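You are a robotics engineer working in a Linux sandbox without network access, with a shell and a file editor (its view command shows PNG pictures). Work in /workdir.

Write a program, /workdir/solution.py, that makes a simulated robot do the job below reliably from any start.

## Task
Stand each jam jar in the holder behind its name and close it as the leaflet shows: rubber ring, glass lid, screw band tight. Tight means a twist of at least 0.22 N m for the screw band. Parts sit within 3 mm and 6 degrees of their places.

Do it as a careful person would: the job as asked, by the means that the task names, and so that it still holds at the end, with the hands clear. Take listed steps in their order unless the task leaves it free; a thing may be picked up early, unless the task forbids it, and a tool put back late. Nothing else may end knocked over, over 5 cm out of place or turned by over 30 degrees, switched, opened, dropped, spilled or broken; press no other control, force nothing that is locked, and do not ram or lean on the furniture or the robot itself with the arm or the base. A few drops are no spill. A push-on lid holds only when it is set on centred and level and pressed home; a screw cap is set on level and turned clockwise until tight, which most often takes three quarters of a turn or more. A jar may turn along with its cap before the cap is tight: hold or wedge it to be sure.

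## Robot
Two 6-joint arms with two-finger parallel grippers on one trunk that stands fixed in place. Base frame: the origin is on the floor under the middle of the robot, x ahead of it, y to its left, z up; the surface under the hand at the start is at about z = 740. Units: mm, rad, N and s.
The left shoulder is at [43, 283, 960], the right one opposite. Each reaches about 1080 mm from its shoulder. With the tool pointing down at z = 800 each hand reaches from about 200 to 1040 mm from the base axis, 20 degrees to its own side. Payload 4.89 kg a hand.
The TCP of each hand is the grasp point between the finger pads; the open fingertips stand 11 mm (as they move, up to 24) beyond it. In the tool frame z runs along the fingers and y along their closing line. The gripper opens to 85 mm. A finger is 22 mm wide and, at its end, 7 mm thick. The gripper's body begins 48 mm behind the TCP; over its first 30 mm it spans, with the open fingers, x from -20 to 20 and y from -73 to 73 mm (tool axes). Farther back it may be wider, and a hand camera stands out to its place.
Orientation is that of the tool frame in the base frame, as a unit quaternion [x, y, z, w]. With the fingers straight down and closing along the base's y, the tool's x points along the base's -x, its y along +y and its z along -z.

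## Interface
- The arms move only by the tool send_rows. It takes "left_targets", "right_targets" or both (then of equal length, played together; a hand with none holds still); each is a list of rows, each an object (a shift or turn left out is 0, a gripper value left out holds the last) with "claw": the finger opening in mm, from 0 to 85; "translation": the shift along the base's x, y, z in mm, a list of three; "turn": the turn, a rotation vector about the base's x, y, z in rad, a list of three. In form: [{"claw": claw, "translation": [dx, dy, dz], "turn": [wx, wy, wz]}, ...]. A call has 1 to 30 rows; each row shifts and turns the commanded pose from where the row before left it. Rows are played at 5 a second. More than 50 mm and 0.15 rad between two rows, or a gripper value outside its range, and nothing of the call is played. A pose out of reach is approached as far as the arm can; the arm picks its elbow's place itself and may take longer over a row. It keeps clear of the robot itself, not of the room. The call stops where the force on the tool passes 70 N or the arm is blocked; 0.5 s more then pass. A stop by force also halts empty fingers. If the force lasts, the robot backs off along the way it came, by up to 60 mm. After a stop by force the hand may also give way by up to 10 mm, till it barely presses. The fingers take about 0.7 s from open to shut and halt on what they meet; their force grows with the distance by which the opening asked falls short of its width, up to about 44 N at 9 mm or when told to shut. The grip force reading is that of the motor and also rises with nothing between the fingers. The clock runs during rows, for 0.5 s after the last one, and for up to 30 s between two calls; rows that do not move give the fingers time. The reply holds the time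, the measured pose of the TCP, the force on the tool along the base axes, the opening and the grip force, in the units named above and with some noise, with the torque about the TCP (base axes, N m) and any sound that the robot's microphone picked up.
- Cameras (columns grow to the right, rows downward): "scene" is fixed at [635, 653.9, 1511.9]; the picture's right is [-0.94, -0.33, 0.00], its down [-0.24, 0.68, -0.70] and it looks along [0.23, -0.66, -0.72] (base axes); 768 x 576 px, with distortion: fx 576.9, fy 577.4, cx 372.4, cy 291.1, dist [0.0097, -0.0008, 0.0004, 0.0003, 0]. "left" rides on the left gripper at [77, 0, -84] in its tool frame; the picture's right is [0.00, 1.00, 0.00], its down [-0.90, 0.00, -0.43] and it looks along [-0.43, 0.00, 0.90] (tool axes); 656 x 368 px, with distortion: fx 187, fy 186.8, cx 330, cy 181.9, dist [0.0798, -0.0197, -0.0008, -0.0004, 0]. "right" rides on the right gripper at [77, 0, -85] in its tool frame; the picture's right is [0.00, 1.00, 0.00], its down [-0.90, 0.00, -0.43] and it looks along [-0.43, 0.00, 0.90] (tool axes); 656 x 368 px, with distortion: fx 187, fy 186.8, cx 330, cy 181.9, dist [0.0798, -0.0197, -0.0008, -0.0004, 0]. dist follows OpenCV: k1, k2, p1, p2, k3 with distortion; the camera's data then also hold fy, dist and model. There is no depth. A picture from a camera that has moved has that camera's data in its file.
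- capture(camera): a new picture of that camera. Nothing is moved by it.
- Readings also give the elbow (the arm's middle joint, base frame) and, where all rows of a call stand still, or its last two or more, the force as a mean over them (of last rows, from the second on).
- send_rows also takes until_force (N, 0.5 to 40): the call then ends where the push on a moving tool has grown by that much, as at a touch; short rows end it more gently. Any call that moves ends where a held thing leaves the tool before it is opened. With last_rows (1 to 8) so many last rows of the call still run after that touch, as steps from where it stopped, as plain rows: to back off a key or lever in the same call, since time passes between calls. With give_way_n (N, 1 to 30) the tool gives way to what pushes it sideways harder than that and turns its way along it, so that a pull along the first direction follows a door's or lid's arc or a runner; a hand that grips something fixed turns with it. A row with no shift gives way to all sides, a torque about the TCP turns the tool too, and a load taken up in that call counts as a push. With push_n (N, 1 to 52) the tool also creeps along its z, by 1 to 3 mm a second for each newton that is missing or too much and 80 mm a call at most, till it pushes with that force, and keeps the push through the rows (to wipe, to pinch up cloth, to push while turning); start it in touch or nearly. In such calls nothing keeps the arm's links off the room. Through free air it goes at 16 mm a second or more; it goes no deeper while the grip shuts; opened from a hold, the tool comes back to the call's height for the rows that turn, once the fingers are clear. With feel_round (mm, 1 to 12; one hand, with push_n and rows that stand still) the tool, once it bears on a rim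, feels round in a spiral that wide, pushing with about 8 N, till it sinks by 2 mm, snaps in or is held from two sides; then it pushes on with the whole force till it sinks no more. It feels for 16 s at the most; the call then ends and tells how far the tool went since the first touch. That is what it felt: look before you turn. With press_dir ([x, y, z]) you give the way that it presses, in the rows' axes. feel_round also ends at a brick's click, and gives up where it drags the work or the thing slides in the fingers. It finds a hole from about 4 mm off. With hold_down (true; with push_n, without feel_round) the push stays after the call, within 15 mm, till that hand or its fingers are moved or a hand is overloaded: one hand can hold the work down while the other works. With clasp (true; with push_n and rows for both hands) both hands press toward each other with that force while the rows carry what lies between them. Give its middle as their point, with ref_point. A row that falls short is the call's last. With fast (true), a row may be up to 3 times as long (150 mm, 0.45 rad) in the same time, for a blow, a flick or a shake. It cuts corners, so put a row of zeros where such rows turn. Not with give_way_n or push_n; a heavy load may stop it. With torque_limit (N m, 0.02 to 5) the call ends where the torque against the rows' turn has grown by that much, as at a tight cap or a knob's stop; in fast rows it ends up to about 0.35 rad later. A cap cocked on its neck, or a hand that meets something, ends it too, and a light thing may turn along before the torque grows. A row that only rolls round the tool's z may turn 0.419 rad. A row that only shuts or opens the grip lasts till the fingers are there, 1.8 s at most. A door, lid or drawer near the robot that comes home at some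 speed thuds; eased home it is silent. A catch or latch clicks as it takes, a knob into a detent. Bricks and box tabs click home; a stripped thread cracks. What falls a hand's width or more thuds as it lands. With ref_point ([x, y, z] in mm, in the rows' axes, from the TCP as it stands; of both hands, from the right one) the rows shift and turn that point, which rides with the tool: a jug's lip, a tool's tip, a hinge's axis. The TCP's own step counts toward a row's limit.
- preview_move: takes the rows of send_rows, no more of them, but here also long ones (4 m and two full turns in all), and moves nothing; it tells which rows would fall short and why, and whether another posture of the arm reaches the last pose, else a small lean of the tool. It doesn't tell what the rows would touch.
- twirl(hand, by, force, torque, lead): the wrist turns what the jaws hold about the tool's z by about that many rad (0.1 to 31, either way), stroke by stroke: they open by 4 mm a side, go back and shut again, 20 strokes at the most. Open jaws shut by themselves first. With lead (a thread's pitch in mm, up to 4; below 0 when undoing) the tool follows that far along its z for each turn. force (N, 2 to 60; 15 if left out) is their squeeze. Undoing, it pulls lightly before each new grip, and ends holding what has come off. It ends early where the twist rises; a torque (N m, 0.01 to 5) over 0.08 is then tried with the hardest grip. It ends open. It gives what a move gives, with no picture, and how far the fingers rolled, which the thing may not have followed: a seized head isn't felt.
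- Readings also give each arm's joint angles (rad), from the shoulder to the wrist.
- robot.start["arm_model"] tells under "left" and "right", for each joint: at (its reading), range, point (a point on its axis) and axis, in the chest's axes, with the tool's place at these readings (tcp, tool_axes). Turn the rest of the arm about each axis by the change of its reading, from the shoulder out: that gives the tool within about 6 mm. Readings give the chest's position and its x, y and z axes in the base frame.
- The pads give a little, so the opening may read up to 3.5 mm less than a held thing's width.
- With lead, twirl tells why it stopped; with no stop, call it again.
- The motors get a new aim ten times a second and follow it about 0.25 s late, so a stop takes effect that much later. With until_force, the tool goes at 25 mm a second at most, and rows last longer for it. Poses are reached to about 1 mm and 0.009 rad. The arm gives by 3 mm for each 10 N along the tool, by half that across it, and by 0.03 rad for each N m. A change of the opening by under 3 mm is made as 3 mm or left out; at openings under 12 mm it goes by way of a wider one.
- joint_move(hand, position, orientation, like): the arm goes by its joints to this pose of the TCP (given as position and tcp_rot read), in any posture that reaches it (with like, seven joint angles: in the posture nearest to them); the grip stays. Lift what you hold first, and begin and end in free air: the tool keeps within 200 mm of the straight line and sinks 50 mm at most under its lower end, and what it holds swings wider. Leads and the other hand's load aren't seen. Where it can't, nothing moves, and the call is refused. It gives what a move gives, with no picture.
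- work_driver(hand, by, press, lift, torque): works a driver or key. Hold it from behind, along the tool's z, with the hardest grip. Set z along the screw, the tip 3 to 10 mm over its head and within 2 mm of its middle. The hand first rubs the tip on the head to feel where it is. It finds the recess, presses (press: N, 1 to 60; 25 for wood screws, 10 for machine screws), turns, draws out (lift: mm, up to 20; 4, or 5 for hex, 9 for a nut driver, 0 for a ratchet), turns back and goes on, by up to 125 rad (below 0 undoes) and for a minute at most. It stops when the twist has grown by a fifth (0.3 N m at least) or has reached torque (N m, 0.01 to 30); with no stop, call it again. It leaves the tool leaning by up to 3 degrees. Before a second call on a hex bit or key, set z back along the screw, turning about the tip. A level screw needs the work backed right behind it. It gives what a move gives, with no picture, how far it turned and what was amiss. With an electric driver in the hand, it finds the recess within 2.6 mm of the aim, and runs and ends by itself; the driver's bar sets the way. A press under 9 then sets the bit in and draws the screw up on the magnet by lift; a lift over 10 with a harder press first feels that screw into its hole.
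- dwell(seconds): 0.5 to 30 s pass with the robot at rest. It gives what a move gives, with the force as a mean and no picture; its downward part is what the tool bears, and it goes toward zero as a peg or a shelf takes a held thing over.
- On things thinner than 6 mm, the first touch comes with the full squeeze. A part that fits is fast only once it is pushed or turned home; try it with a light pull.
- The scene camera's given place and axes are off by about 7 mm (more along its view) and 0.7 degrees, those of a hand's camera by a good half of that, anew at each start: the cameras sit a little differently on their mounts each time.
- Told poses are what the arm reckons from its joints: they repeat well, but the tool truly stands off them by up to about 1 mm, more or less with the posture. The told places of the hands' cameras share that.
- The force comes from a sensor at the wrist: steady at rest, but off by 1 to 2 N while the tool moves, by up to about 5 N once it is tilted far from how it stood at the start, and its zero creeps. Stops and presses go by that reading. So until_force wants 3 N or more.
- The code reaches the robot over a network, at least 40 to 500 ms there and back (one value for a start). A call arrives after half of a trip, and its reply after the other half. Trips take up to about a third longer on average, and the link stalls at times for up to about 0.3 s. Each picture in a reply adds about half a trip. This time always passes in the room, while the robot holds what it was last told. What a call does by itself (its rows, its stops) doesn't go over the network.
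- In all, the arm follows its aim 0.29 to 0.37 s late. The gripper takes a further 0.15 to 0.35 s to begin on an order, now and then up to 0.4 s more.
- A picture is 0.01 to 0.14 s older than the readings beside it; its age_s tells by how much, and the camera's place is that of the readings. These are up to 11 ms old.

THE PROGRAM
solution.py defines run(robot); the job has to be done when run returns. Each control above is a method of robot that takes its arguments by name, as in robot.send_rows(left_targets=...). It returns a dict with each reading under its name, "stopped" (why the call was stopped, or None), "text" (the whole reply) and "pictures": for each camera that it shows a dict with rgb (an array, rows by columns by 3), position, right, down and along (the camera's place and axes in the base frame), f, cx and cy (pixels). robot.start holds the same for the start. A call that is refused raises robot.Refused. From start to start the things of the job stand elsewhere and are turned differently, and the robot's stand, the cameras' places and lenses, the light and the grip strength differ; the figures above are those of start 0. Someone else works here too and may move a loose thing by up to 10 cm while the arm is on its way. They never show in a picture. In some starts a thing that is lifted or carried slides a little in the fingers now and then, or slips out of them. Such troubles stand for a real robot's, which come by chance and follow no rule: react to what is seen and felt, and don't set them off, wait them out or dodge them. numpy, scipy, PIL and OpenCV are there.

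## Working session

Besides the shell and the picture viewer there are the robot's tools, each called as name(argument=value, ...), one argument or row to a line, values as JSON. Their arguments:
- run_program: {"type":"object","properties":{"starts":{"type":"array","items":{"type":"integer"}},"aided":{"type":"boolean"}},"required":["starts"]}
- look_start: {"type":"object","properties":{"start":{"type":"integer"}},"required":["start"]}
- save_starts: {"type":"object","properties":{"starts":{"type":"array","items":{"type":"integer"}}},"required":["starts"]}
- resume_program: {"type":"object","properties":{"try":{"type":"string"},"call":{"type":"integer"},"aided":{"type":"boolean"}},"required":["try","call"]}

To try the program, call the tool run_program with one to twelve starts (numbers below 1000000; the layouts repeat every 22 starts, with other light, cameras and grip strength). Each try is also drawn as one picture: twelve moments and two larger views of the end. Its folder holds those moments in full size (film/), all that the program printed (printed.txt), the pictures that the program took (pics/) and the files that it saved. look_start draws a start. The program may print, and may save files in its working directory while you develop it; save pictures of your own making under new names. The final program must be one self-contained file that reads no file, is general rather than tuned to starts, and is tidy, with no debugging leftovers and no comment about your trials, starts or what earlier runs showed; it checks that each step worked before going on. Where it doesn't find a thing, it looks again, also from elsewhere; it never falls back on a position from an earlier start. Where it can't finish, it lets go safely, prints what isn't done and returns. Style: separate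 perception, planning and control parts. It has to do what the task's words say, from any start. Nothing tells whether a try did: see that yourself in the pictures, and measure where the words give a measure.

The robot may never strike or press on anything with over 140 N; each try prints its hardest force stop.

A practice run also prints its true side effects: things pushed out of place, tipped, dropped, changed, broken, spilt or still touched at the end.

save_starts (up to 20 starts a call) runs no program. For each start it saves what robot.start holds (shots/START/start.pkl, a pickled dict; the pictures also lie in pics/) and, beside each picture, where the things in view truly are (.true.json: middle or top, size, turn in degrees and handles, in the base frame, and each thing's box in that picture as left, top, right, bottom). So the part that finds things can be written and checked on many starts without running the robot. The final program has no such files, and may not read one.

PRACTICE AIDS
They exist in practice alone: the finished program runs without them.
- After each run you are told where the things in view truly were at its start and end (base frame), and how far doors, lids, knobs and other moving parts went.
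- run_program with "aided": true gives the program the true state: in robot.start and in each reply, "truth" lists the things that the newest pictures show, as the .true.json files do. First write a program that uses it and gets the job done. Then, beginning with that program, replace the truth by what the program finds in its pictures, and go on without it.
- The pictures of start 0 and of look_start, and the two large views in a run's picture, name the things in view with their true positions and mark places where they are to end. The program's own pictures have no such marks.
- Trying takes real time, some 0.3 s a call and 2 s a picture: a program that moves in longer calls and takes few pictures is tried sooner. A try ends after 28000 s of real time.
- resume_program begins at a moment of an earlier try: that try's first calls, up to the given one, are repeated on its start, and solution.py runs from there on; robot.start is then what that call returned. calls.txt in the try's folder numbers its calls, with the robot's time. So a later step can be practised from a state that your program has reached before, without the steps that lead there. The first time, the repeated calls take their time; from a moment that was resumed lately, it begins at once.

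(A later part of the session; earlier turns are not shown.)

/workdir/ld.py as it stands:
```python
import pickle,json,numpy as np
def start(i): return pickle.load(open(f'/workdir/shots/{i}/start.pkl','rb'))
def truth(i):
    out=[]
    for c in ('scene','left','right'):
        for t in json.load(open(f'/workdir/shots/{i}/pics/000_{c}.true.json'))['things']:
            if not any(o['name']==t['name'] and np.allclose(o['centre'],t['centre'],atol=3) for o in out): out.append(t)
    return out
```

View /workdir/v/a.png

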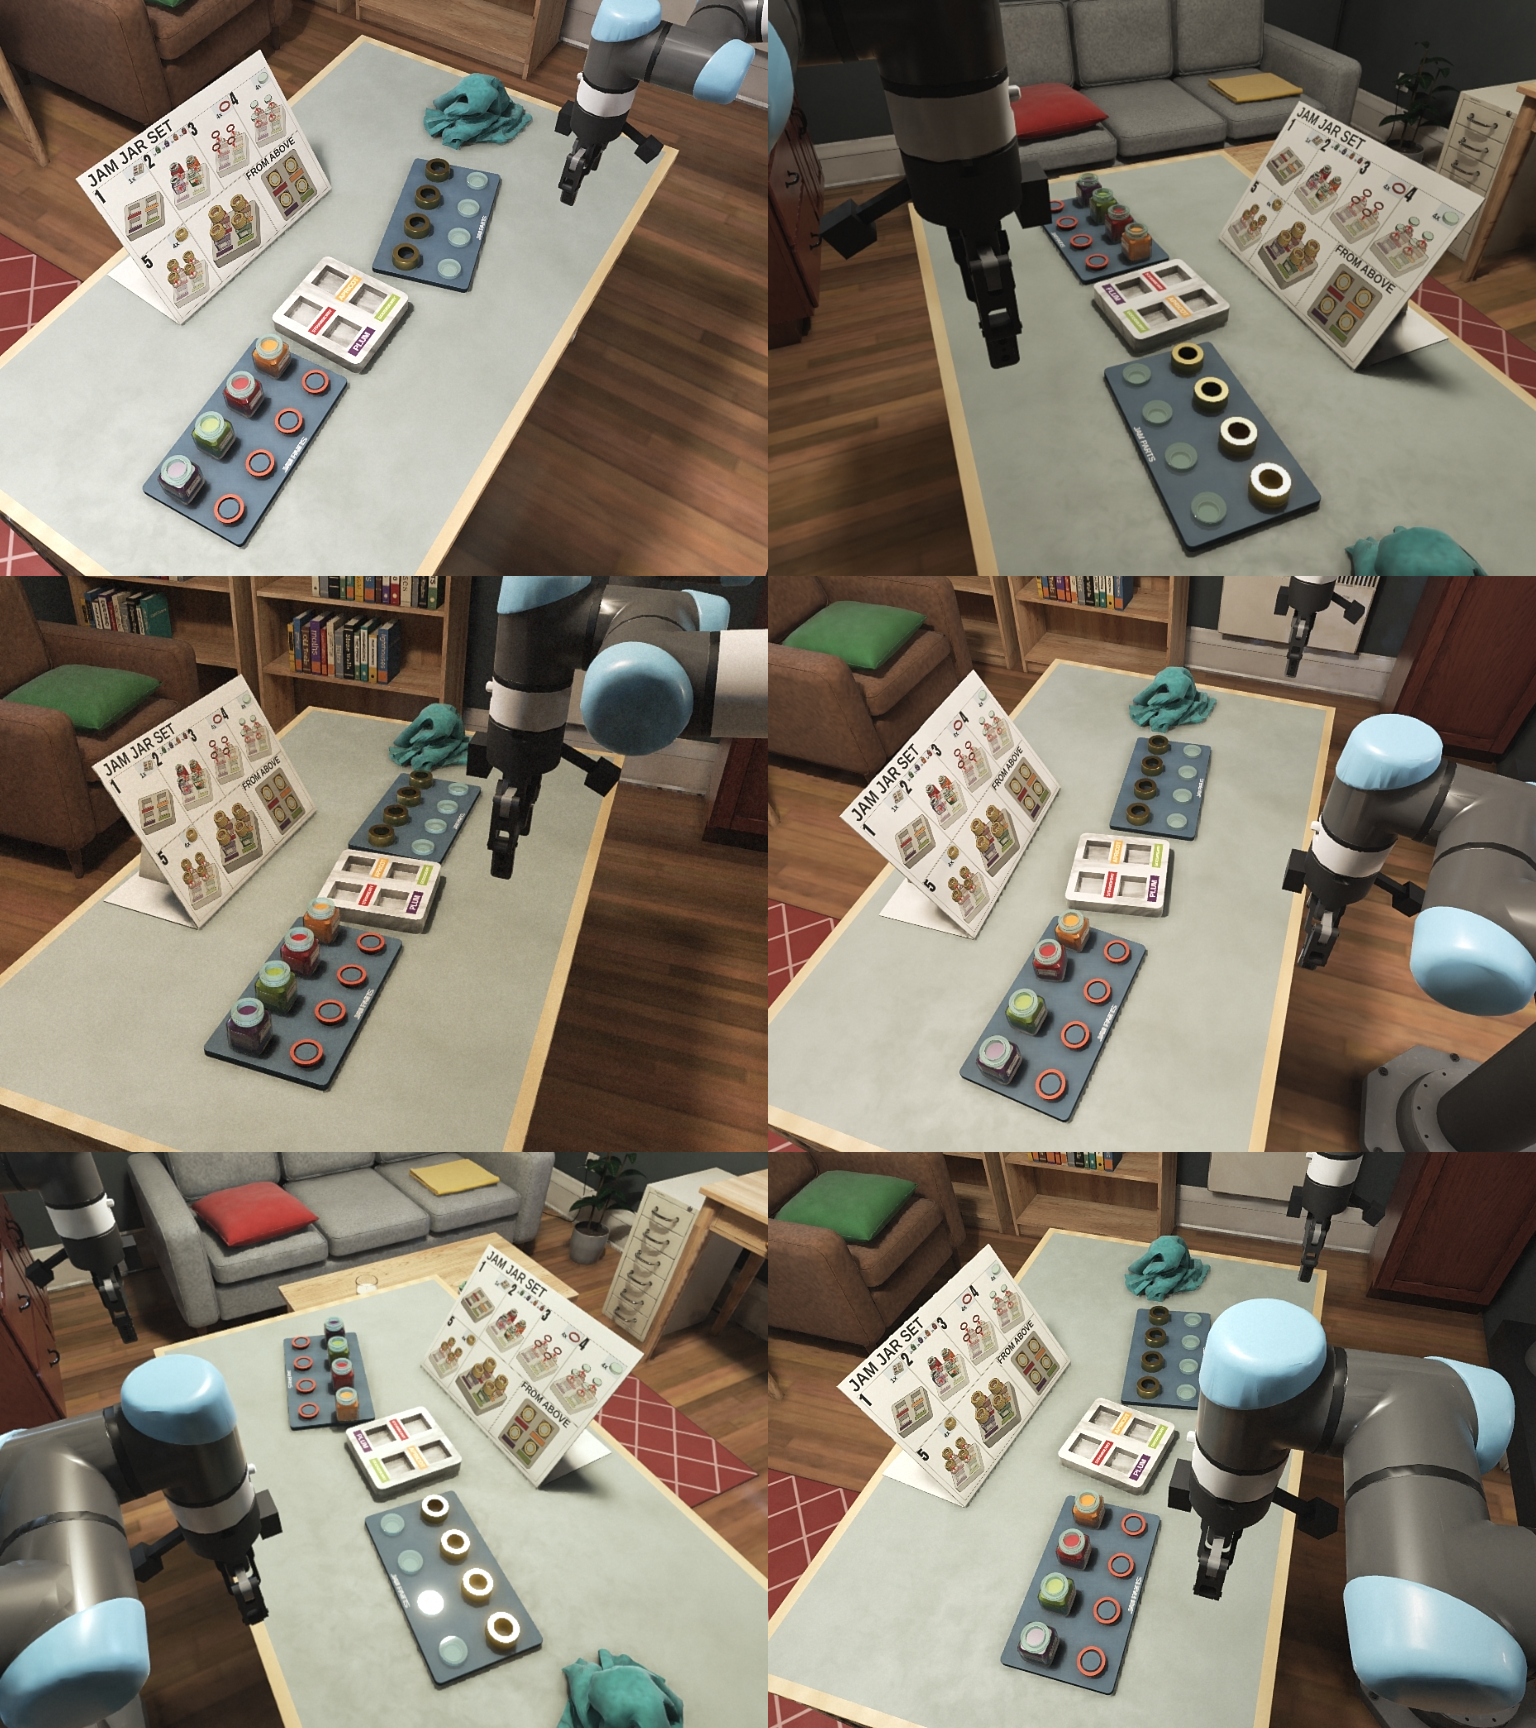

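```bash
cd /workdir; python3 -c "
from ld import *
import cv2
im=start(1)['pictures']['scene']['rgb']
src=np.float32([[75,178],[261,50],[331,197],[181,323]]);dst=np.float32([[0,0],[1000,0],[1000,700],[0,700]])
a=cv2.warpPerspective(im,cv2.getPerspectiveTransform(src,dst),(1000,700),flags=cv2.INTER_CUBIC)
im=start(18)['pictures']['scene']['rgb']
b=cv2.resize(start(0)['pictures']['scene']['rgb'][250:570,160:430],(590,700),interpolation=cv2.INTER_CUBIC)
cv2.imwrite('v/a.png',np.hstack([a,b])[...,::-1])
"
cat > lib0.py <<'E'
import numpy as np, pickle, json
from scipy.spatial.transform import Rotation as Rot
DOWN=Rot.from_quat([0,1,0,0])
def ori(yaw=0,lean=0,side=0):
    return Rot.from_euler('z',yaw,degrees=True)*Rot.from_euler('y',-lean,degrees=True)*Rot.from_euler('x',side,degrees=True)*DOWN
class Arm:
    def __init__(s,robot,h):
        s.r=robot;s.h=h;s.last=robot.start;s.sync()
    def sync(s):
        s.p=np.array(s.last[s.h+'_position'],float);s.R=Rot.from_quat(s.last[s.h+'_tcp_rot'])
    def go(s,p=None,R=None,claw=None,step=40,rs=0.13,**kw):
        p=s.p if p is None else np.array(p,float);R=s.R if R is None else R
        d=p-s.p;w=(R*s.R.inv()).as_rotvec()
        n=int(max(1,np.ceil(np.linalg.norm(d)/step),np.ceil(np.linalg.norm(w)/rs)))
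        rows=[dict(translation=list(d/n),turn=list(w/n)) for _ in range(n)]
        if claw is not None: rows[0]['claw']=claw
        while rows:
            s.last=s.r.send_rows(**{s.h+'_targets':rows[:30]},**kw);rows=rows[30:]
            if s.last['stopped']: break
        s.sync()
        print(s.h,'go',np.round(p,1),'->',s.p,'err deg %.2f'%np.degrees((R*s.R.inv()).magnitude()),'F',s.last[s.h+'_wrist_force'],'M',s.last[s.h+'_moment'],'w',s.last[s.h+'_grip_width'],s.last[s.h+'_finger_force'],'t',s.last['t'],s.last['stopped'])
        return s.last
def snap(robot,cam,name):
    r=robot.capture(camera=cam)
    pickle.dump(r,open(name+'.pkl','wb'));return r
E
cat lib0.py > solution.py; cat >> solution.py <<'E'
def run(robot):
    L=Arm(robot,'left');R=Arm(robot,'right')
    print(robot.start.get('truth'))
    for tgt in ([850,40,810],[900,40,810],[930,40,810],[930,-40,810],[950,137,810]):
        r=robot.preview_move(left_targets=[dict(translation=list(np.array(tgt)-L.p))]);print(tgt,r['text'][-400:])
    r=L.go([880,280,900],ori());print(r['text'],r.keys(),r['pictures'].keys());snap(robot,'left','a1')
    L.go([866,231,810],ori());snap(robot,'left','a2')
    L.go([930,236,860],ori());snap(robot,'left','a3')
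    L.go([880,190,850],ori(0,25));snap(robot,'left','a4')
    L.go([850,20,860],ori(0,0));snap(robot,'left','a5')
    L.go([700,300,950],ori(0,0))
    R.go([870,-270,900],ori());snap(robot,'right','b1')
    R.go([845,-228,810],ori());snap(robot,'right','b2')
    R.go([920,-232,810],ori());snap(robot,'right','b3')
    R.go([850,-228,805],ori(0,25));snap(robot,'right','b4')
    snap(robot,'scene','s1')
    R.go([700,-300,950],ori())
E
```

```text
(no output)
```

View /workdir/v/a.png

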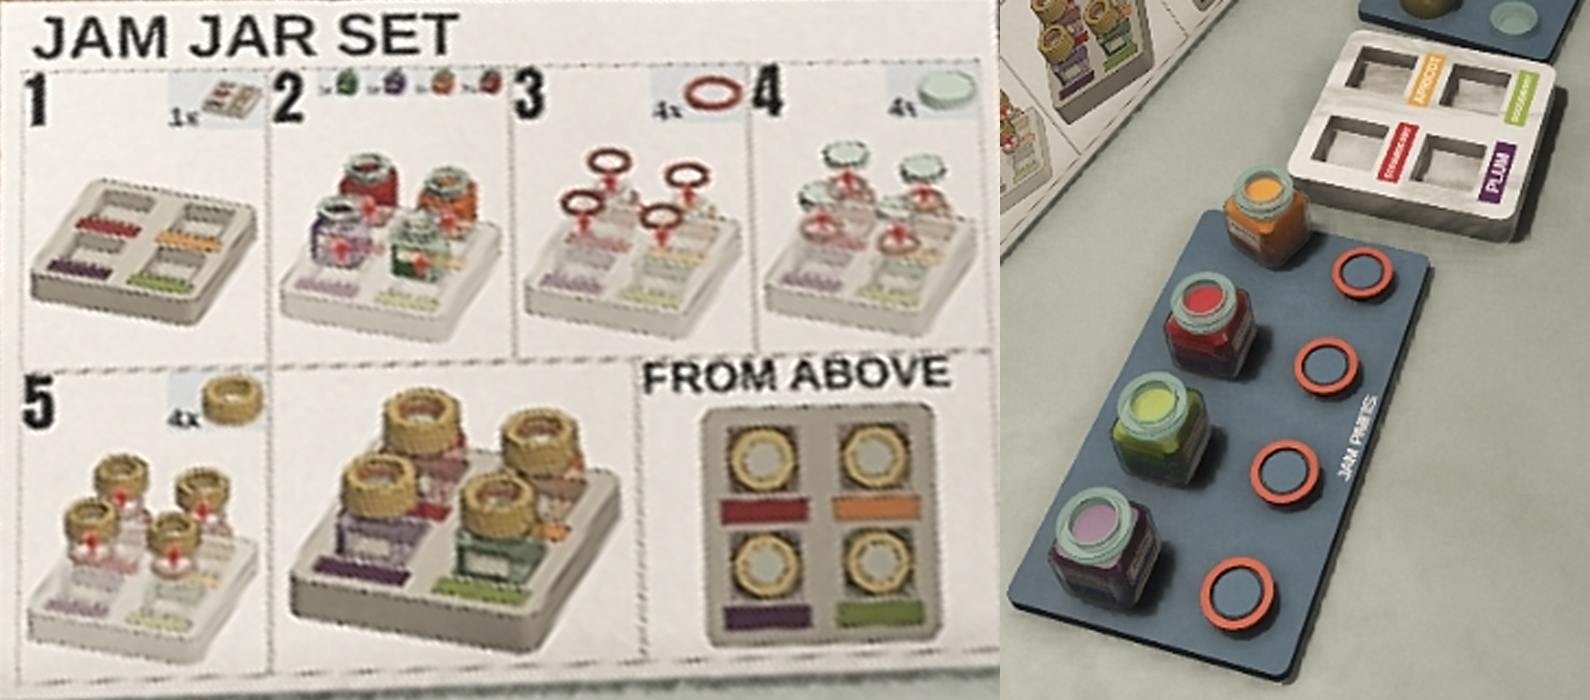

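run_program(
  starts=[0],
  aided=true,
)

```text
start 0: the program ran to its end; ended at 31 s after 26 calls; force stops 0; side effects: none; picture: runs/003_start0/film.png
truly, at the start (base frame, mm): marble jar holder middle [877.0, -1.0, 755.0], turned -86.0 degrees; strawberry jam jar middle [947.0, 236.0, 783.0], turned -86.0 degrees; apricot jam jar middle [950.0, 137.0, 783.0], turned -19.0 degrees; plum jam jar middle [936.0, 396.0, 783.0], turned -86.0 degrees; gooseberry jam jar middle [942.0, 316.0, 783.0], turned -86.0 degrees; rubber ring middle [854.0, 390.0, 762.0], turned -86.0 degrees; rubber ring middle [860.0, 310.0, 762.0], turned -86.0 degrees; rubber ring middle [866.0, 231.0, 762.0], turned -86.0 degrees; rubber ring middle [871.0, 151.0, 762.0], turned -86.0 degrees; glass lid middle [849.0, -148.0, 753.0], turned -93.0 degrees; glass lid middle [845.0, -228.0, 753.0], turned -93.0 degrees; glass lid middle [841.0, -308.0, 753.0], turned -93.0 degrees; glass lid middle [838.0, -388.0, 753.0], turned -93.0 degrees; screw band middle [930.0, -152.0, 762.0], turned 177.0 degrees; screw band middle [927.0, -232.0, 762.0], turned 177.0 degrees; screw band middle [923.0, -312.0, 762.0], turned 177.0 degrees
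truly, at the end (base frame, mm): marble jar holder middle [877.0, -1.0, 755.0], turned -86.0 degrees; strawberry jam jar middle [947.0, 236.0, 783.0], turned -86.0 degrees; apricot jam jar middle [950.0, 137.0, 783.0], turned -19.0 degrees; plum jam jar middle [936.0, 396.0, 783.0], turned -86.0 degrees; gooseberry jam jar middle [942.0, 316.0, 783.0], turned -86.0 degrees; rubber ring middle [854.0, 390.0, 762.0], turned -86.0 degrees; rubber ring middle [860.0, 310.0, 762.0], turned -86.0 degrees; rubber ring middle [866.0, 231.0, 762.0], turned -86.0 degrees; rubber ring middle [871.0, 151.0, 762.0], turned -86.0 degrees; glass lid middle [849.0, -148.0, 753.0], turned -93.0 degrees; glass lid middle [845.0, -228.0, 753.0], turned -93.0 degrees; glass lid middle [841.0, -308.0, 753.0], turned -93.0 degrees; glass lid middle [838.0, -388.0, 753.0], turned -93.0 degrees; screw band middle [930.0, -152.0, 762.0], turned 177.0 degrees; screw band middle [927.0, -232.0, 762.0], turned 177.0 degrees; screw band middle [923.0, -312.0, 762.0], turned 177.0 degrees
eft_position: [879.3, 280.0, 899.4]
left_tcp_rot: [0.0, 1.0, 0.0, -0.001]
left_wrist_force: [-0.2, 0.3, -0.4]
left_moment: [-0.05, -0.02, 0.01]
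left_grip_width: 85.1
left_finger_force: 0.0
left_joint angles: [0.007, 0.915, 0.0, 0.855, 1.768, 1.571, 0.007]
left_elbow: [397.2, 411.1, 1219.0]
right_position: [656.5, -225.2, 1006.9]
right_tcp_rot: [0.001, 1.0, 0.0, 0.0]
right_wrist_force: [-0.7, -0.2, 0.0]
right_moment: [0.02, -0.11, -0.02]
right_grip_width: 85.1
right_finger_force: 0.0
right_joint angles: [0.101, 0.33, 0.0, 1.534, 1.864, 1.571, 0.101]
right_elbow: [195.9, -398.9, 1362.0]
left joints allow a turn about the tool's z of: [2.967, -2.967]
chest position: [0.2, 0.0, 959.9]
chest axes: [[1.0, 0.0, -0.0001], [0.0, 1.0, 0.0], [0.0001, 0.0, 1.0]] dict_keys(['stopped', 'text', 't', 'left_position', 'left_tcp_rot', 'left_wrist_force', 'left_moment', 'left_grip_width', 'left_finger_force', 'left_joint angles', 'left_elbow', 'right_position', 'right_tcp_rot', 'right_wrist_force', 'right_moment', 'right_grip_width', 'right_finger_force', 'right_joint angles', 'right_elbow', "left joints allow a turn about the tool's z of", 'chest position', 'chest axes', 'truth', 'pictures']) dict_keys([])
left go [866. 231. 810.] -> [865.8 231.1 810.5] err deg 0.11 F [-0.9, 0.3, 0.1] M [-0.03, -0.11, 0.01] w 85.1 0.1 t 6.7 None
left go [930. 236. 860.] -> [930.2 235.9 859.4] err deg 0.00 F [-0.1, -0.7, -0.4] M [0.09, 0.01, -0.01] w 85.1 0.1 t 8.8 None
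left go [880. 190. 850.] -> [880.1 190.5 850.1] err deg 0.12 F [0.5, 1.0, 0.2] M [-0.11, 0.11, -0.06] w 85.1 0.1 t 11.1 None
left go [850.  20. 860.] -> [850.2  19.6 860.3] err deg 0.20 F [0.1, -0.2, 0.0] M [0.03, 0.02, -0.01] w 85.1 0.1 t 14.5 None
left go [700. 300. 950.] -> [700.5 300.2 950.8] err deg 0.16 F [-0.4, -0.4, -0.3] M [0.06, -0.05, 0.0] w 85.1 0.1 t 18.7 None
right go [ 870. -270.  900.] -> [ 869.5 -270.1  899.4] err deg 0.16 F [-0.7, -0.2, -0.1] M [0.02, -0.1, 0.0] w 85.1 0.1 t 21.2 None
right go [ 845. -228.  810.] -> [ 845.9 -227.8  811. ] err deg 0.20 F [-1.0, -0.3, -0.2] M [0.07, -0.15, 0.0] w 85.1 0.1 t 23.4 None
right go [ 920. -232.  810.] -> [ 919.6 -232.4  809.4] err deg 0.47 F [-0.7, 0.2, -0.2] M [-0.02, -0.1, 0.0] w 85.1 0.1 t 25.2 None
right go [ 850. -228.  805.] -> [ 849.6 -228.   804.4] err deg 0.27 F [-1.4, 1.3, -0.6] M [-0.17, -0.24, -0.02] w 85.1 0.1 t 27.5 None
right go [ 700. -300.  950.] -> [ 700.8 -299.7  950.7] err deg 0.38 F [0.0, -0.3, -0.2] M [0.06, 0.02, -0.01] w 85.1 0.1 t 30.6 None
```

```bash
cd /workdir; ls runs runs/003_start0 runs/003_start0/pics; head -c 600 runs/003_start0/printed.txt; echo; sed -n 2,14p runs/003_start0/printed.txt | cut -c1-500; python3 -c "
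import pickle,cv2,numpy as np
g=lambda n,c: cv2.resize(pickle.load(open(f'runs/003_start0/{n}.pkl','rb'))['pictures'][c]['rgb'][:,100:560],None,fx=1.7,fy=1.7,interpolation=cv2.INTER_CUBIC)
cv2.imwrite('v/a.png',np.vstack([np.hstack([g('a2','left'),g('a3','left')]),np.hstack([g('a4','left'),g('a5','left')])])[...,::-1])
cv2.imwrite('v/b.png',np.vstack([np.hstack([g('b1','right'),g('b2','right')]),np.hstack([g('b3','right'),g('b4','right')])])[...,::-1])
"
```

```text
runs:
003_start0

runs/003_start0:
a1.pkl
a2.pkl
a3.pkl
a4.pkl
a5.pkl
b1.pkl
b2.pkl
b3.pkl
b4.pkl
calls.txt
film
film.png
pics
printed.txt
s1.pkl
solution.py

runs/003_start0/pics:
000_left.json
000_left.png
000_right.json
000_right.png
000_scene.json
000_scene.png
007_left.json
007_left.png
010_left.json
010_left.png
012_left.json
012_left.png
014_left.json
014_left.png
017_left.json
017_left.png
021_right.json
021_right.png
023_right.json
023_right.png
025_right.json
025_right.png
028_right.json
028_right.png
029_scene.json
029_scene.png
[{'name': 'marble jar holder', 'centre': [877.0, -1.0, 755.0], 'size': [170.0, 180.0, 30.0], 'yaw': -86.0, 'tilt': 0, 'foot_top_z': [740.0, 770.0]}, {'name': 'strawberry jam jar', 'centre': [947.0, 236.0, 783.0], 'size': [48.0, 48.0, 62.0], 'yaw': -86.0, 'tilt': 0, 'foot_top_z': [752.0, 814.0]}, {'name': 'apricot jam jar', 'centre': [950.0, 137.0, 783.0], 'size': [48.0, 48.0, 62.0], 'yaw': -19.0, 'tilt': 0, 'foot_top_z': [752.0, 814.0]}, {'name': 'plum jam jar', 'centre': [936.0, 396.0, 783.0], 'size': [48.0, 48.0, 62.0], 'yaw': -86.0, 'tilt': 0, 'foot_top_z': [752.0, 814.0]}, {'name': 'gooseb
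[850, 40, 810] every row is in reach
[900, 40, 810] every row is in reach
[930, 40, 810] left hand would fall short: row 1 (row 1: joint 3 at its end (1 is at the shoulder); short by 35.0 mm and 0.0 rad; no clear posture reaches the last pose from here; it does with the tool turned by [0.0, -0.524, 0.0] rad about the base axes)
[930, -40, 810] left hand would fall short: row 1 (row 1: joint 3 at its end (1 is at the shoulder); short by 78.0 mm and 0.0 rad; no clear posture reaches the last pose from here)
[950, 137, 810] left hand would fall short: row 1 (row 1: joint 3 at its end (1 is at the shoulder); short by 13.0 mm and 0.0 rad; no clear posture reaches the last pose from here; it does with the tool turned by [0.0, -0.524, 0.0] rad about the base axes)
left go [880. 280. 900.] -> [879.3 280.  899.4] err deg 0.11 F [-0.2, 0.3, -0.4] M [-0.05, -0.02, 0.01] w 85.1 0.0 t 4.5 None
t: 4.5
left_position: [879.3, 280.0, 899.4]
left_tcp_rot: [0.0, 1.0, 0.0, -0.001]
left_wrist_force: [-0.2, 0.3, -0.4]
left_moment: [-0.05, -0.02, 0.01]
left_grip_width: 85.1
left_finger_force: 0.0
```

View /workdir/v/a.png

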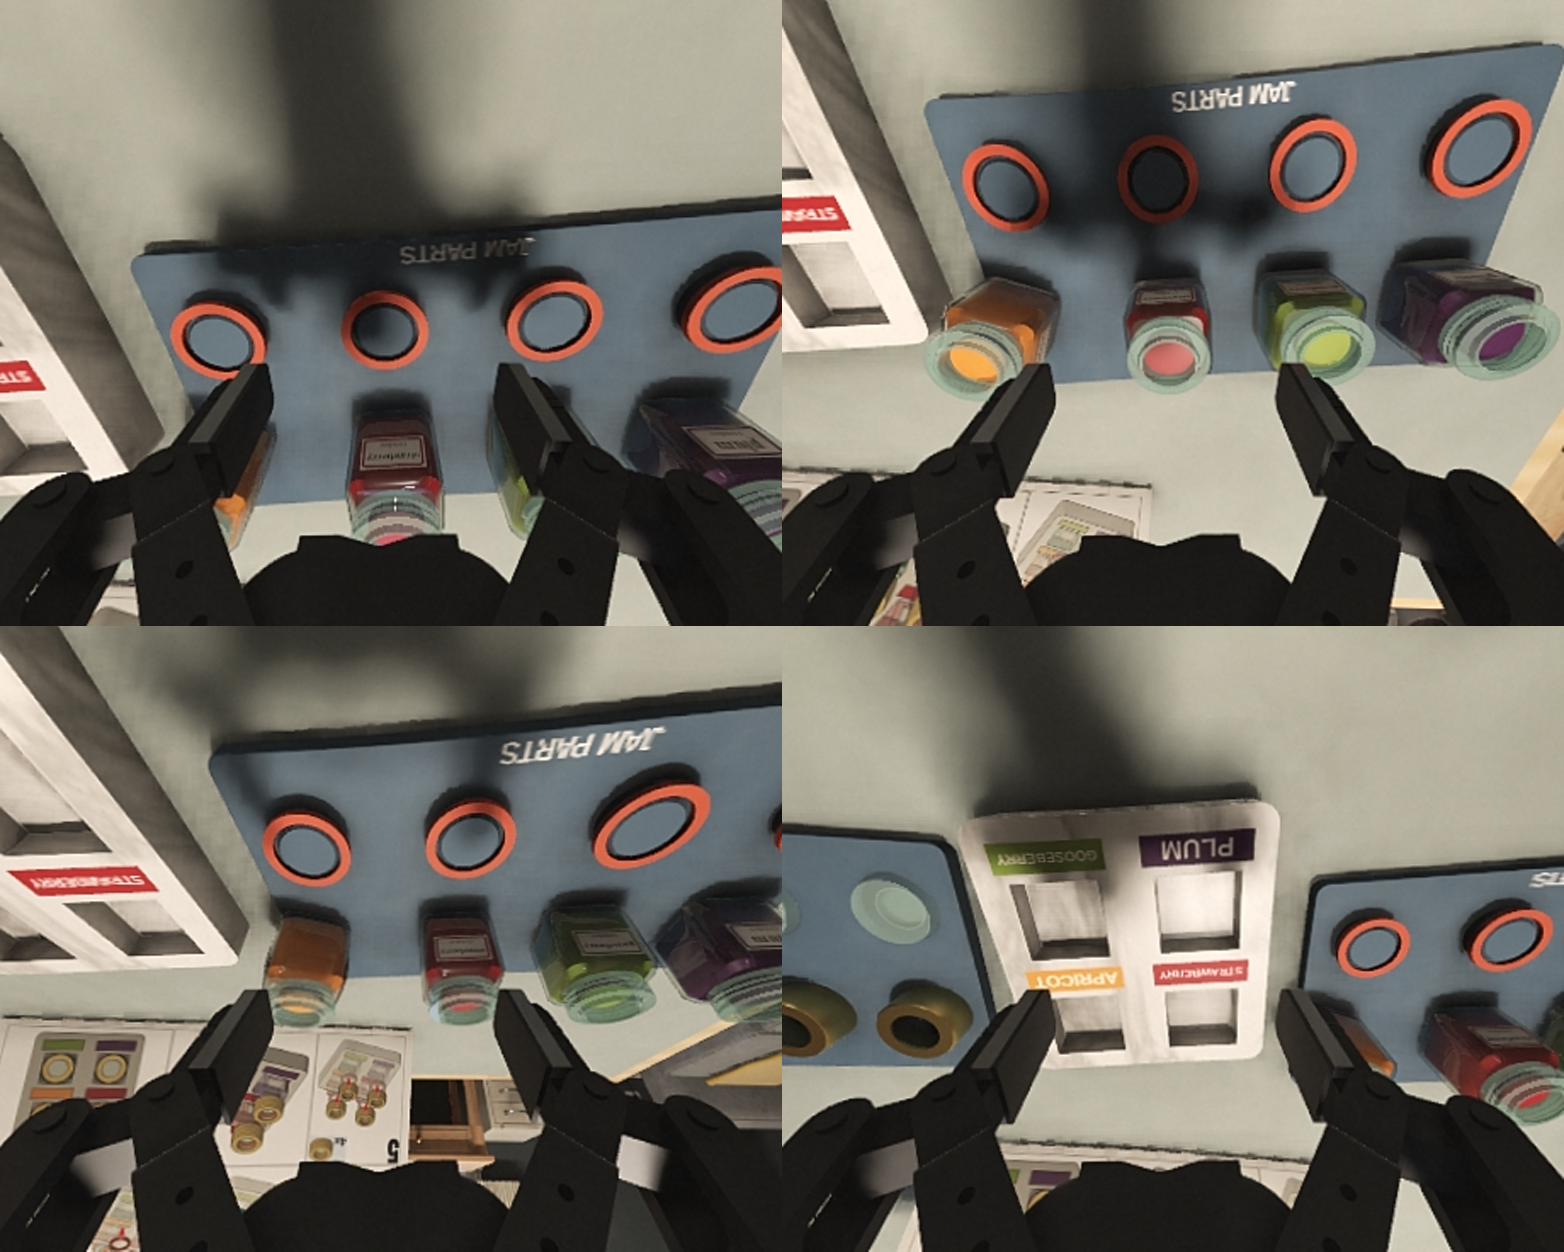

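View /workdir/v/b.png

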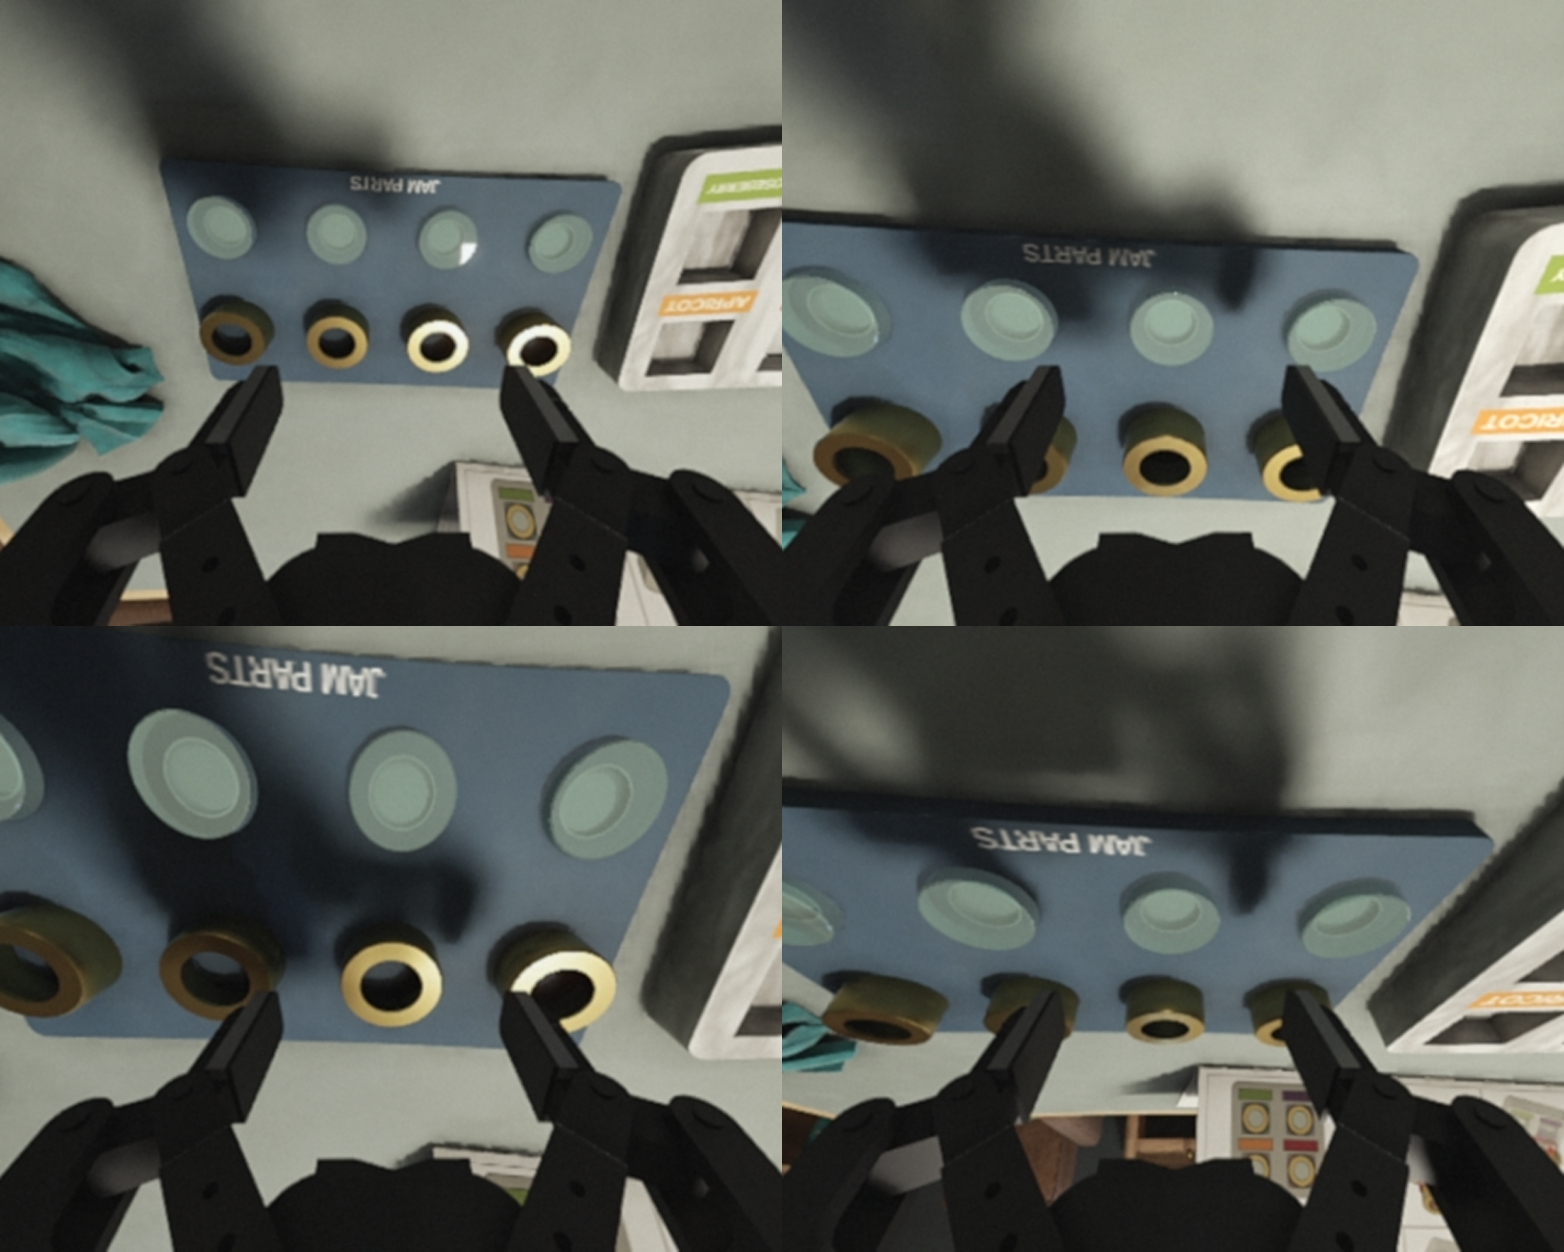

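```bash
cd /workdir; cat lib0.py > solution.py; cat >> solution.py <<'E'
def run(robot):
    L=Arm(robot,'left');R=Arm(robot,'right')
    L.go([880,396,900],ori())
    L.go([940,396,820],ori(0,0));snap(robot,'left','a1')
    L.go([945,396,820],ori(0,40));snap(robot,'left','a2')
    L.go([975,398,840],ori(0,0));snap(robot,'left','a3')
    L.go([900,300,900],ori(0,0))
    L.go([890,60,880],ori(0,0))
    L.go([890,40,860],ori(0,0));snap(robot,'left','a4')
    L.go([890,40,810],ori(0,0));snap(robot,'left','a5')
    L.go([890,40,900],ori(0,0))
    L.go([980,40,900],ori(0,35));snap(robot,'left','a6')
    L.go([750,0,860],ori(0,0),claw=0)
    L.go([765,-8,780],ori(4,0))
    for k in range(5):
        L.go(L.p+[6,0,0],ori(4,0),until_force=25,step=3)
    print([t for t in snap(robot,'scene','s1')['truth'] if 'holder' in t['name']])
    L.go([750,-8,780],ori(4,0))
    L.go([700,300,950],ori(0,0))
E
```

```text
(no output)
```

run_program(
  starts=[0],
  aided=true,
)

```text
start 0: the program ran to its end; ended at 39 s after 26 calls; force stops 0; side effects: none; picture: runs/004_start0/film.png
truly, at the start (base frame, mm): marble jar holder middle [877.0, -1.0, 755.0], turned -86.0 degrees; strawberry jam jar middle [947.0, 236.0, 783.0], turned -86.0 degrees; apricot jam jar middle [950.0, 137.0, 783.0], turned -19.0 degrees; plum jam jar middle [936.0, 396.0, 783.0], turned -86.0 degrees; gooseberry jam jar middle [942.0, 316.0, 783.0], turned -86.0 degrees; rubber ring middle [854.0, 390.0, 762.0], turned -86.0 degrees; rubber ring middle [860.0, 310.0, 762.0], turned -86.0 degrees; rubber ring middle [866.0, 231.0, 762.0], turned -86.0 degrees; rubber ring middle [871.0, 151.0, 762.0], turned -86.0 degrees; glass lid middle [849.0, -148.0, 753.0], turned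 -93.0 degrees; glass lid middle [845.0, -228.0, 753.0], turned -93.0 degrees; glass lid middle [841.0, -308.0, 753.0], turned -93.0 degrees; glass lid middle [838.0, -388.0, 753.0], turned -93.0 degrees; screw band middle [930.0, -152.0, 762.0], turned 177.0 degrees; screw band middle [927.0, -232.0, 762.0], turned 177.0 degrees; screw band middle [923.0, -312.0, 762.0], turned 177.0 degrees
truly, at the end (base frame, mm): marble jar holder middle [976.0, 2.0, 755.0], turned -85.0 degrees; strawberry jam jar middle [947.0, 236.0, 783.0], turned -86.0 degrees; apricot jam jar middle [950.0, 137.0, 783.0], turned -19.0 degrees; plum jam jar middle [936.0, 396.0, 783.0], turned -86.0 degrees; gooseberry jam jar middle [942.0, 316.0, 783.0], turned -86.0 degrees; rubber ring middle [854.0, 390.0, 762.0], turned -86.0 degrees; rubber ring middle [860.0, 310.0, 762.0], turned -86.0 degrees; rubber ring middle [866.0, 231.0, 762.0], turned -86.0 degrees; rubber ring middle [871.0, 151.0, 762.0], turned -86.0 degrees; glass lid middle [849.0, -148.0, 753.0], turned -93.0 degrees; glass lid middle [845.0, -228.0, 753.0], turned -93.0 degrees; glass lid middle [841.0, -308.0, 753.0], turned -93.0 degrees; glass lid middle [838.0, -388.0, 753.0], turned -93.0 degrees; screw band middle [930.0, -152.0, 762.0], turned 177.0 degrees; screw band middle [927.0, -232.0, 762.0], turned 177.0 degrees; screw band middle [923.0, -312.0, 762.0], turned 177.0 degrees
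> [879.6 396.2 899.2] err deg 0.16 F [-0.1, -0.2, -0.3] M [0.02, 0.0, 0.01] w 85.1 0.0 t 3.1 None
left go [940. 396. 820.] -> [940.  395.1 820.3] err deg 0.11 F [-0.3, 0.0, 0.2] M [0.0, -0.05, 0.01] w 85.1 0.0 t 4.7 None
left go [945. 396. 820.] -> [945.  396.  820.6] err deg 0.26 F [0.2, 0.6, 0.4] M [-0.05, 0.09, -0.04] w 85.1 0.0 t 7.5 None
left go [975. 398. 840.] -> [974.7 398.1 839.3] err deg 0.43 F [0.4, -0.5, 0.1] M [0.08, 0.08, 0.0] w 85.1 0.1 t 10.4 None
left go [900. 300. 900.] -> [899.6 299.4 899.9] err deg 0.28 F [0.5, 0.2, -0.3] M [-0.02, 0.1, 0.0] w 85.1 0.0 t 12.7 None
left go [890.  60. 880.] -> [889.8  60.2 881.2] err deg 0.34 F [-0.3, -0.1, 0.2] M [0.02, -0.01, 0.01] w 85.1 0.2 t 15.1 None
left go [890.  40. 860.] -> [890.2  40.4 859.7] err deg 0.57 F [0.3, 0.5, -0.2] M [-0.07, 0.08, 0.02] w 85.1 0.0 t 16.4 None
left go [890.  40. 810.] -> [889.7  40.3 810.4] err deg 0.43 F [-0.3, -0.2, 0.5] M [0.03, -0.04, 0.02] w 85.1 0.1 t 18.3 None
left go [890.  40. 900.] -> [889.3  40.4 879.4] err deg 0.53 F [-0.6, -0.4, -0.3] M [0.07, -0.08, 0.0] w 85.1 0.0 t 20.4 None
left go [980.  40. 900.] -> [979.2  40.  899.9] err deg 0.56 F [0.5, 0.7, 0.7] M [-0.08, 0.16, -0.04] w 85.1 0.1 t 22.4 None
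left go [750.   0. 860.] -> [750.   -1.  860.4] err deg 0.62 F [0.6, -0.2, -0.1] M [0.03, 0.1, 0.0] w 0.0 33.0 t 25.1 None
left go [765.  -8. 780.] -> [765.1  -7.5 779.9] err deg 0.53 F [0.1, -0.4, 0.4] M [0.06, 0.04, 0.02] w 0.0 32.6 t 26.7 None
left go [771.1  -7.5 779.9] -> [771.   -7.2 780.2] err deg 0.55 F [-0.6, -0.3, 0.2] M [0.04, -0.08, 0.0] w 0.0 33.0 t 28.2 None
left go [777.   -7.2 780.2] -> [776.2  -6.8 780.3] err deg 0.57 F [-3.6, -0.8, 0.3] M [0.1, -0.1, -0.01] w 0.0 34.0 t 29.6 None
left go [782.2  -6.8 780.3] -> [778.5  -8.4 779.5] err deg 0.48 F [-14.6, 0.1, 3.1] M [0.05, 0.0, 0.03] w 0.0 34.2 t 31.0 None
left go [784.5  -8.4 779.5] -> [785.4  -8.2 780. ] err deg 0.42 F [-13.5, -0.5, 2.5] M [-0.01, 0.09, 0.05] w 0.0 33.7 t 32.4 None
left go [791.4  -8.2 780. ] -> [795.3  -7.  779.7] err deg 0.74 F [-0.4, -0.4, 0.0] M [0.06, -0.04, 0.0] w 0.0 32.9 t 34.0 None
[{'name': 'marble jar holder', 'centre': [976.0, 2.0, 755.0], 'size': [170.0, 180.0, 30.0], 'yaw': -85.0, 'tilt': 0, 'foot_top_z': [740.0, 770.0]}]
left go [750.  -8. 780.] -> [749.6  -8.  780. ] err deg 0.21 F [0.3, 0.0, 0.4] M [0.01, 0.06, 0.0] w 0.0 33.4 t 35.9 None
left go [700. 300. 950.] -> [700.2 300.  950. ] err deg 0.28 F [0.3, -0.8, 0.2] M [0.14, 0.03, 0.0] w 0.0 33.1 t 38.7 None
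```

View /workdir/runs/004_start0/film.png

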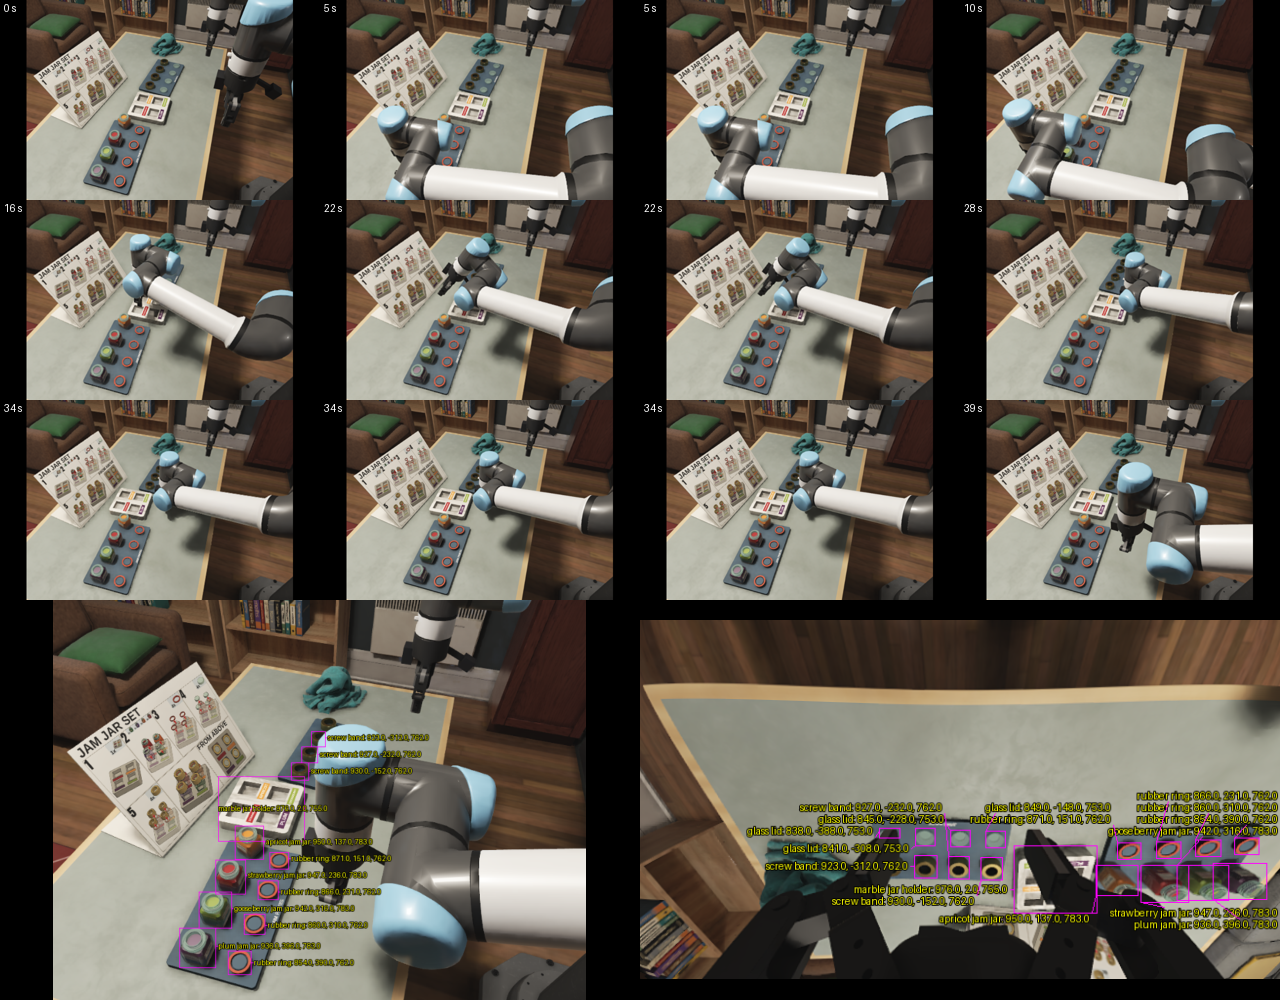

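```bash
cd /workdir; cat runs/004_start0/calls.txt | cut -c1-150 | tail -12; ls runs/004_start0/film; python3 -c "
import pickle,cv2,numpy as np
def g(n,b,s):
    r=pickle.load(open(f'runs/004_start0/{n}.pkl','rb')); print(n,r['t'],[t['centre'] for t in r['truth'] if 'holder' in t['name']], [t['name'] for t in r['truth']][-4:])
    return cv2.resize(r['pictures']['left']['rgb'][b[1]:b[1]+s,b[0]:b[0]+s][::-1,::-1],(500,500),interpolation=cv2.INTER_CUBIC)
cv2.imwrite('v/a.png',np.vstack([np.hstack([g('a1',(255,130),150),g('a2',(255,115),150),g('a3',(255,85),150)]),np.hstack([g('a4',(185,60),210),g('a5',(160,40),250),g('a6',(190,0),210)])])[...,::-1])
"
```

```text
15 22.4 s send_rows
16 22.7 s capture
17 25.1 s send_rows
18 26.7 s send_rows
19 28.2 s send_rows
20 29.6 s send_rows
21 31.0 s send_rows
22 32.4 s send_rows
23 34.0 s send_rows
24 34.3 s capture
25 35.9 s send_rows
26 38.7 s send_rows
00_0s.png
01_5s.png
02_5s.png
03_10s.png
04_16s.png
05_22s.png
06_22s.png
07_28s.png
08_34s.png
09_34s.png
10_34s.png
11_39s.pngTraceback (most recent call last):
  File "<string>", line 6, in <module>
    cv2.imwrite('v/a.png',np.vstack([np.hstack([g('a1',(255,130),150),g('a2',(255,115),150),g('a3',(255,85),150)]),np.hstack([g('a4',(185,60),210),g('a5',(160,40),250),g('a6',(190,0),210)])])[...,::-1])
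                                                ~^^^^^^^^^^^^^^^^^^^^
  File "<string>", line 4, in g
    r=pickle.load(open(f'runs/004_start0/{n}.pkl','rb')); print(n,r['t'],[t['centre'] for t in r['truth'] if 'holder' in t['name']], [t['name'] for t in r['truth']][-4:])
                                                                  ~^^^^^
KeyError: 't'
```

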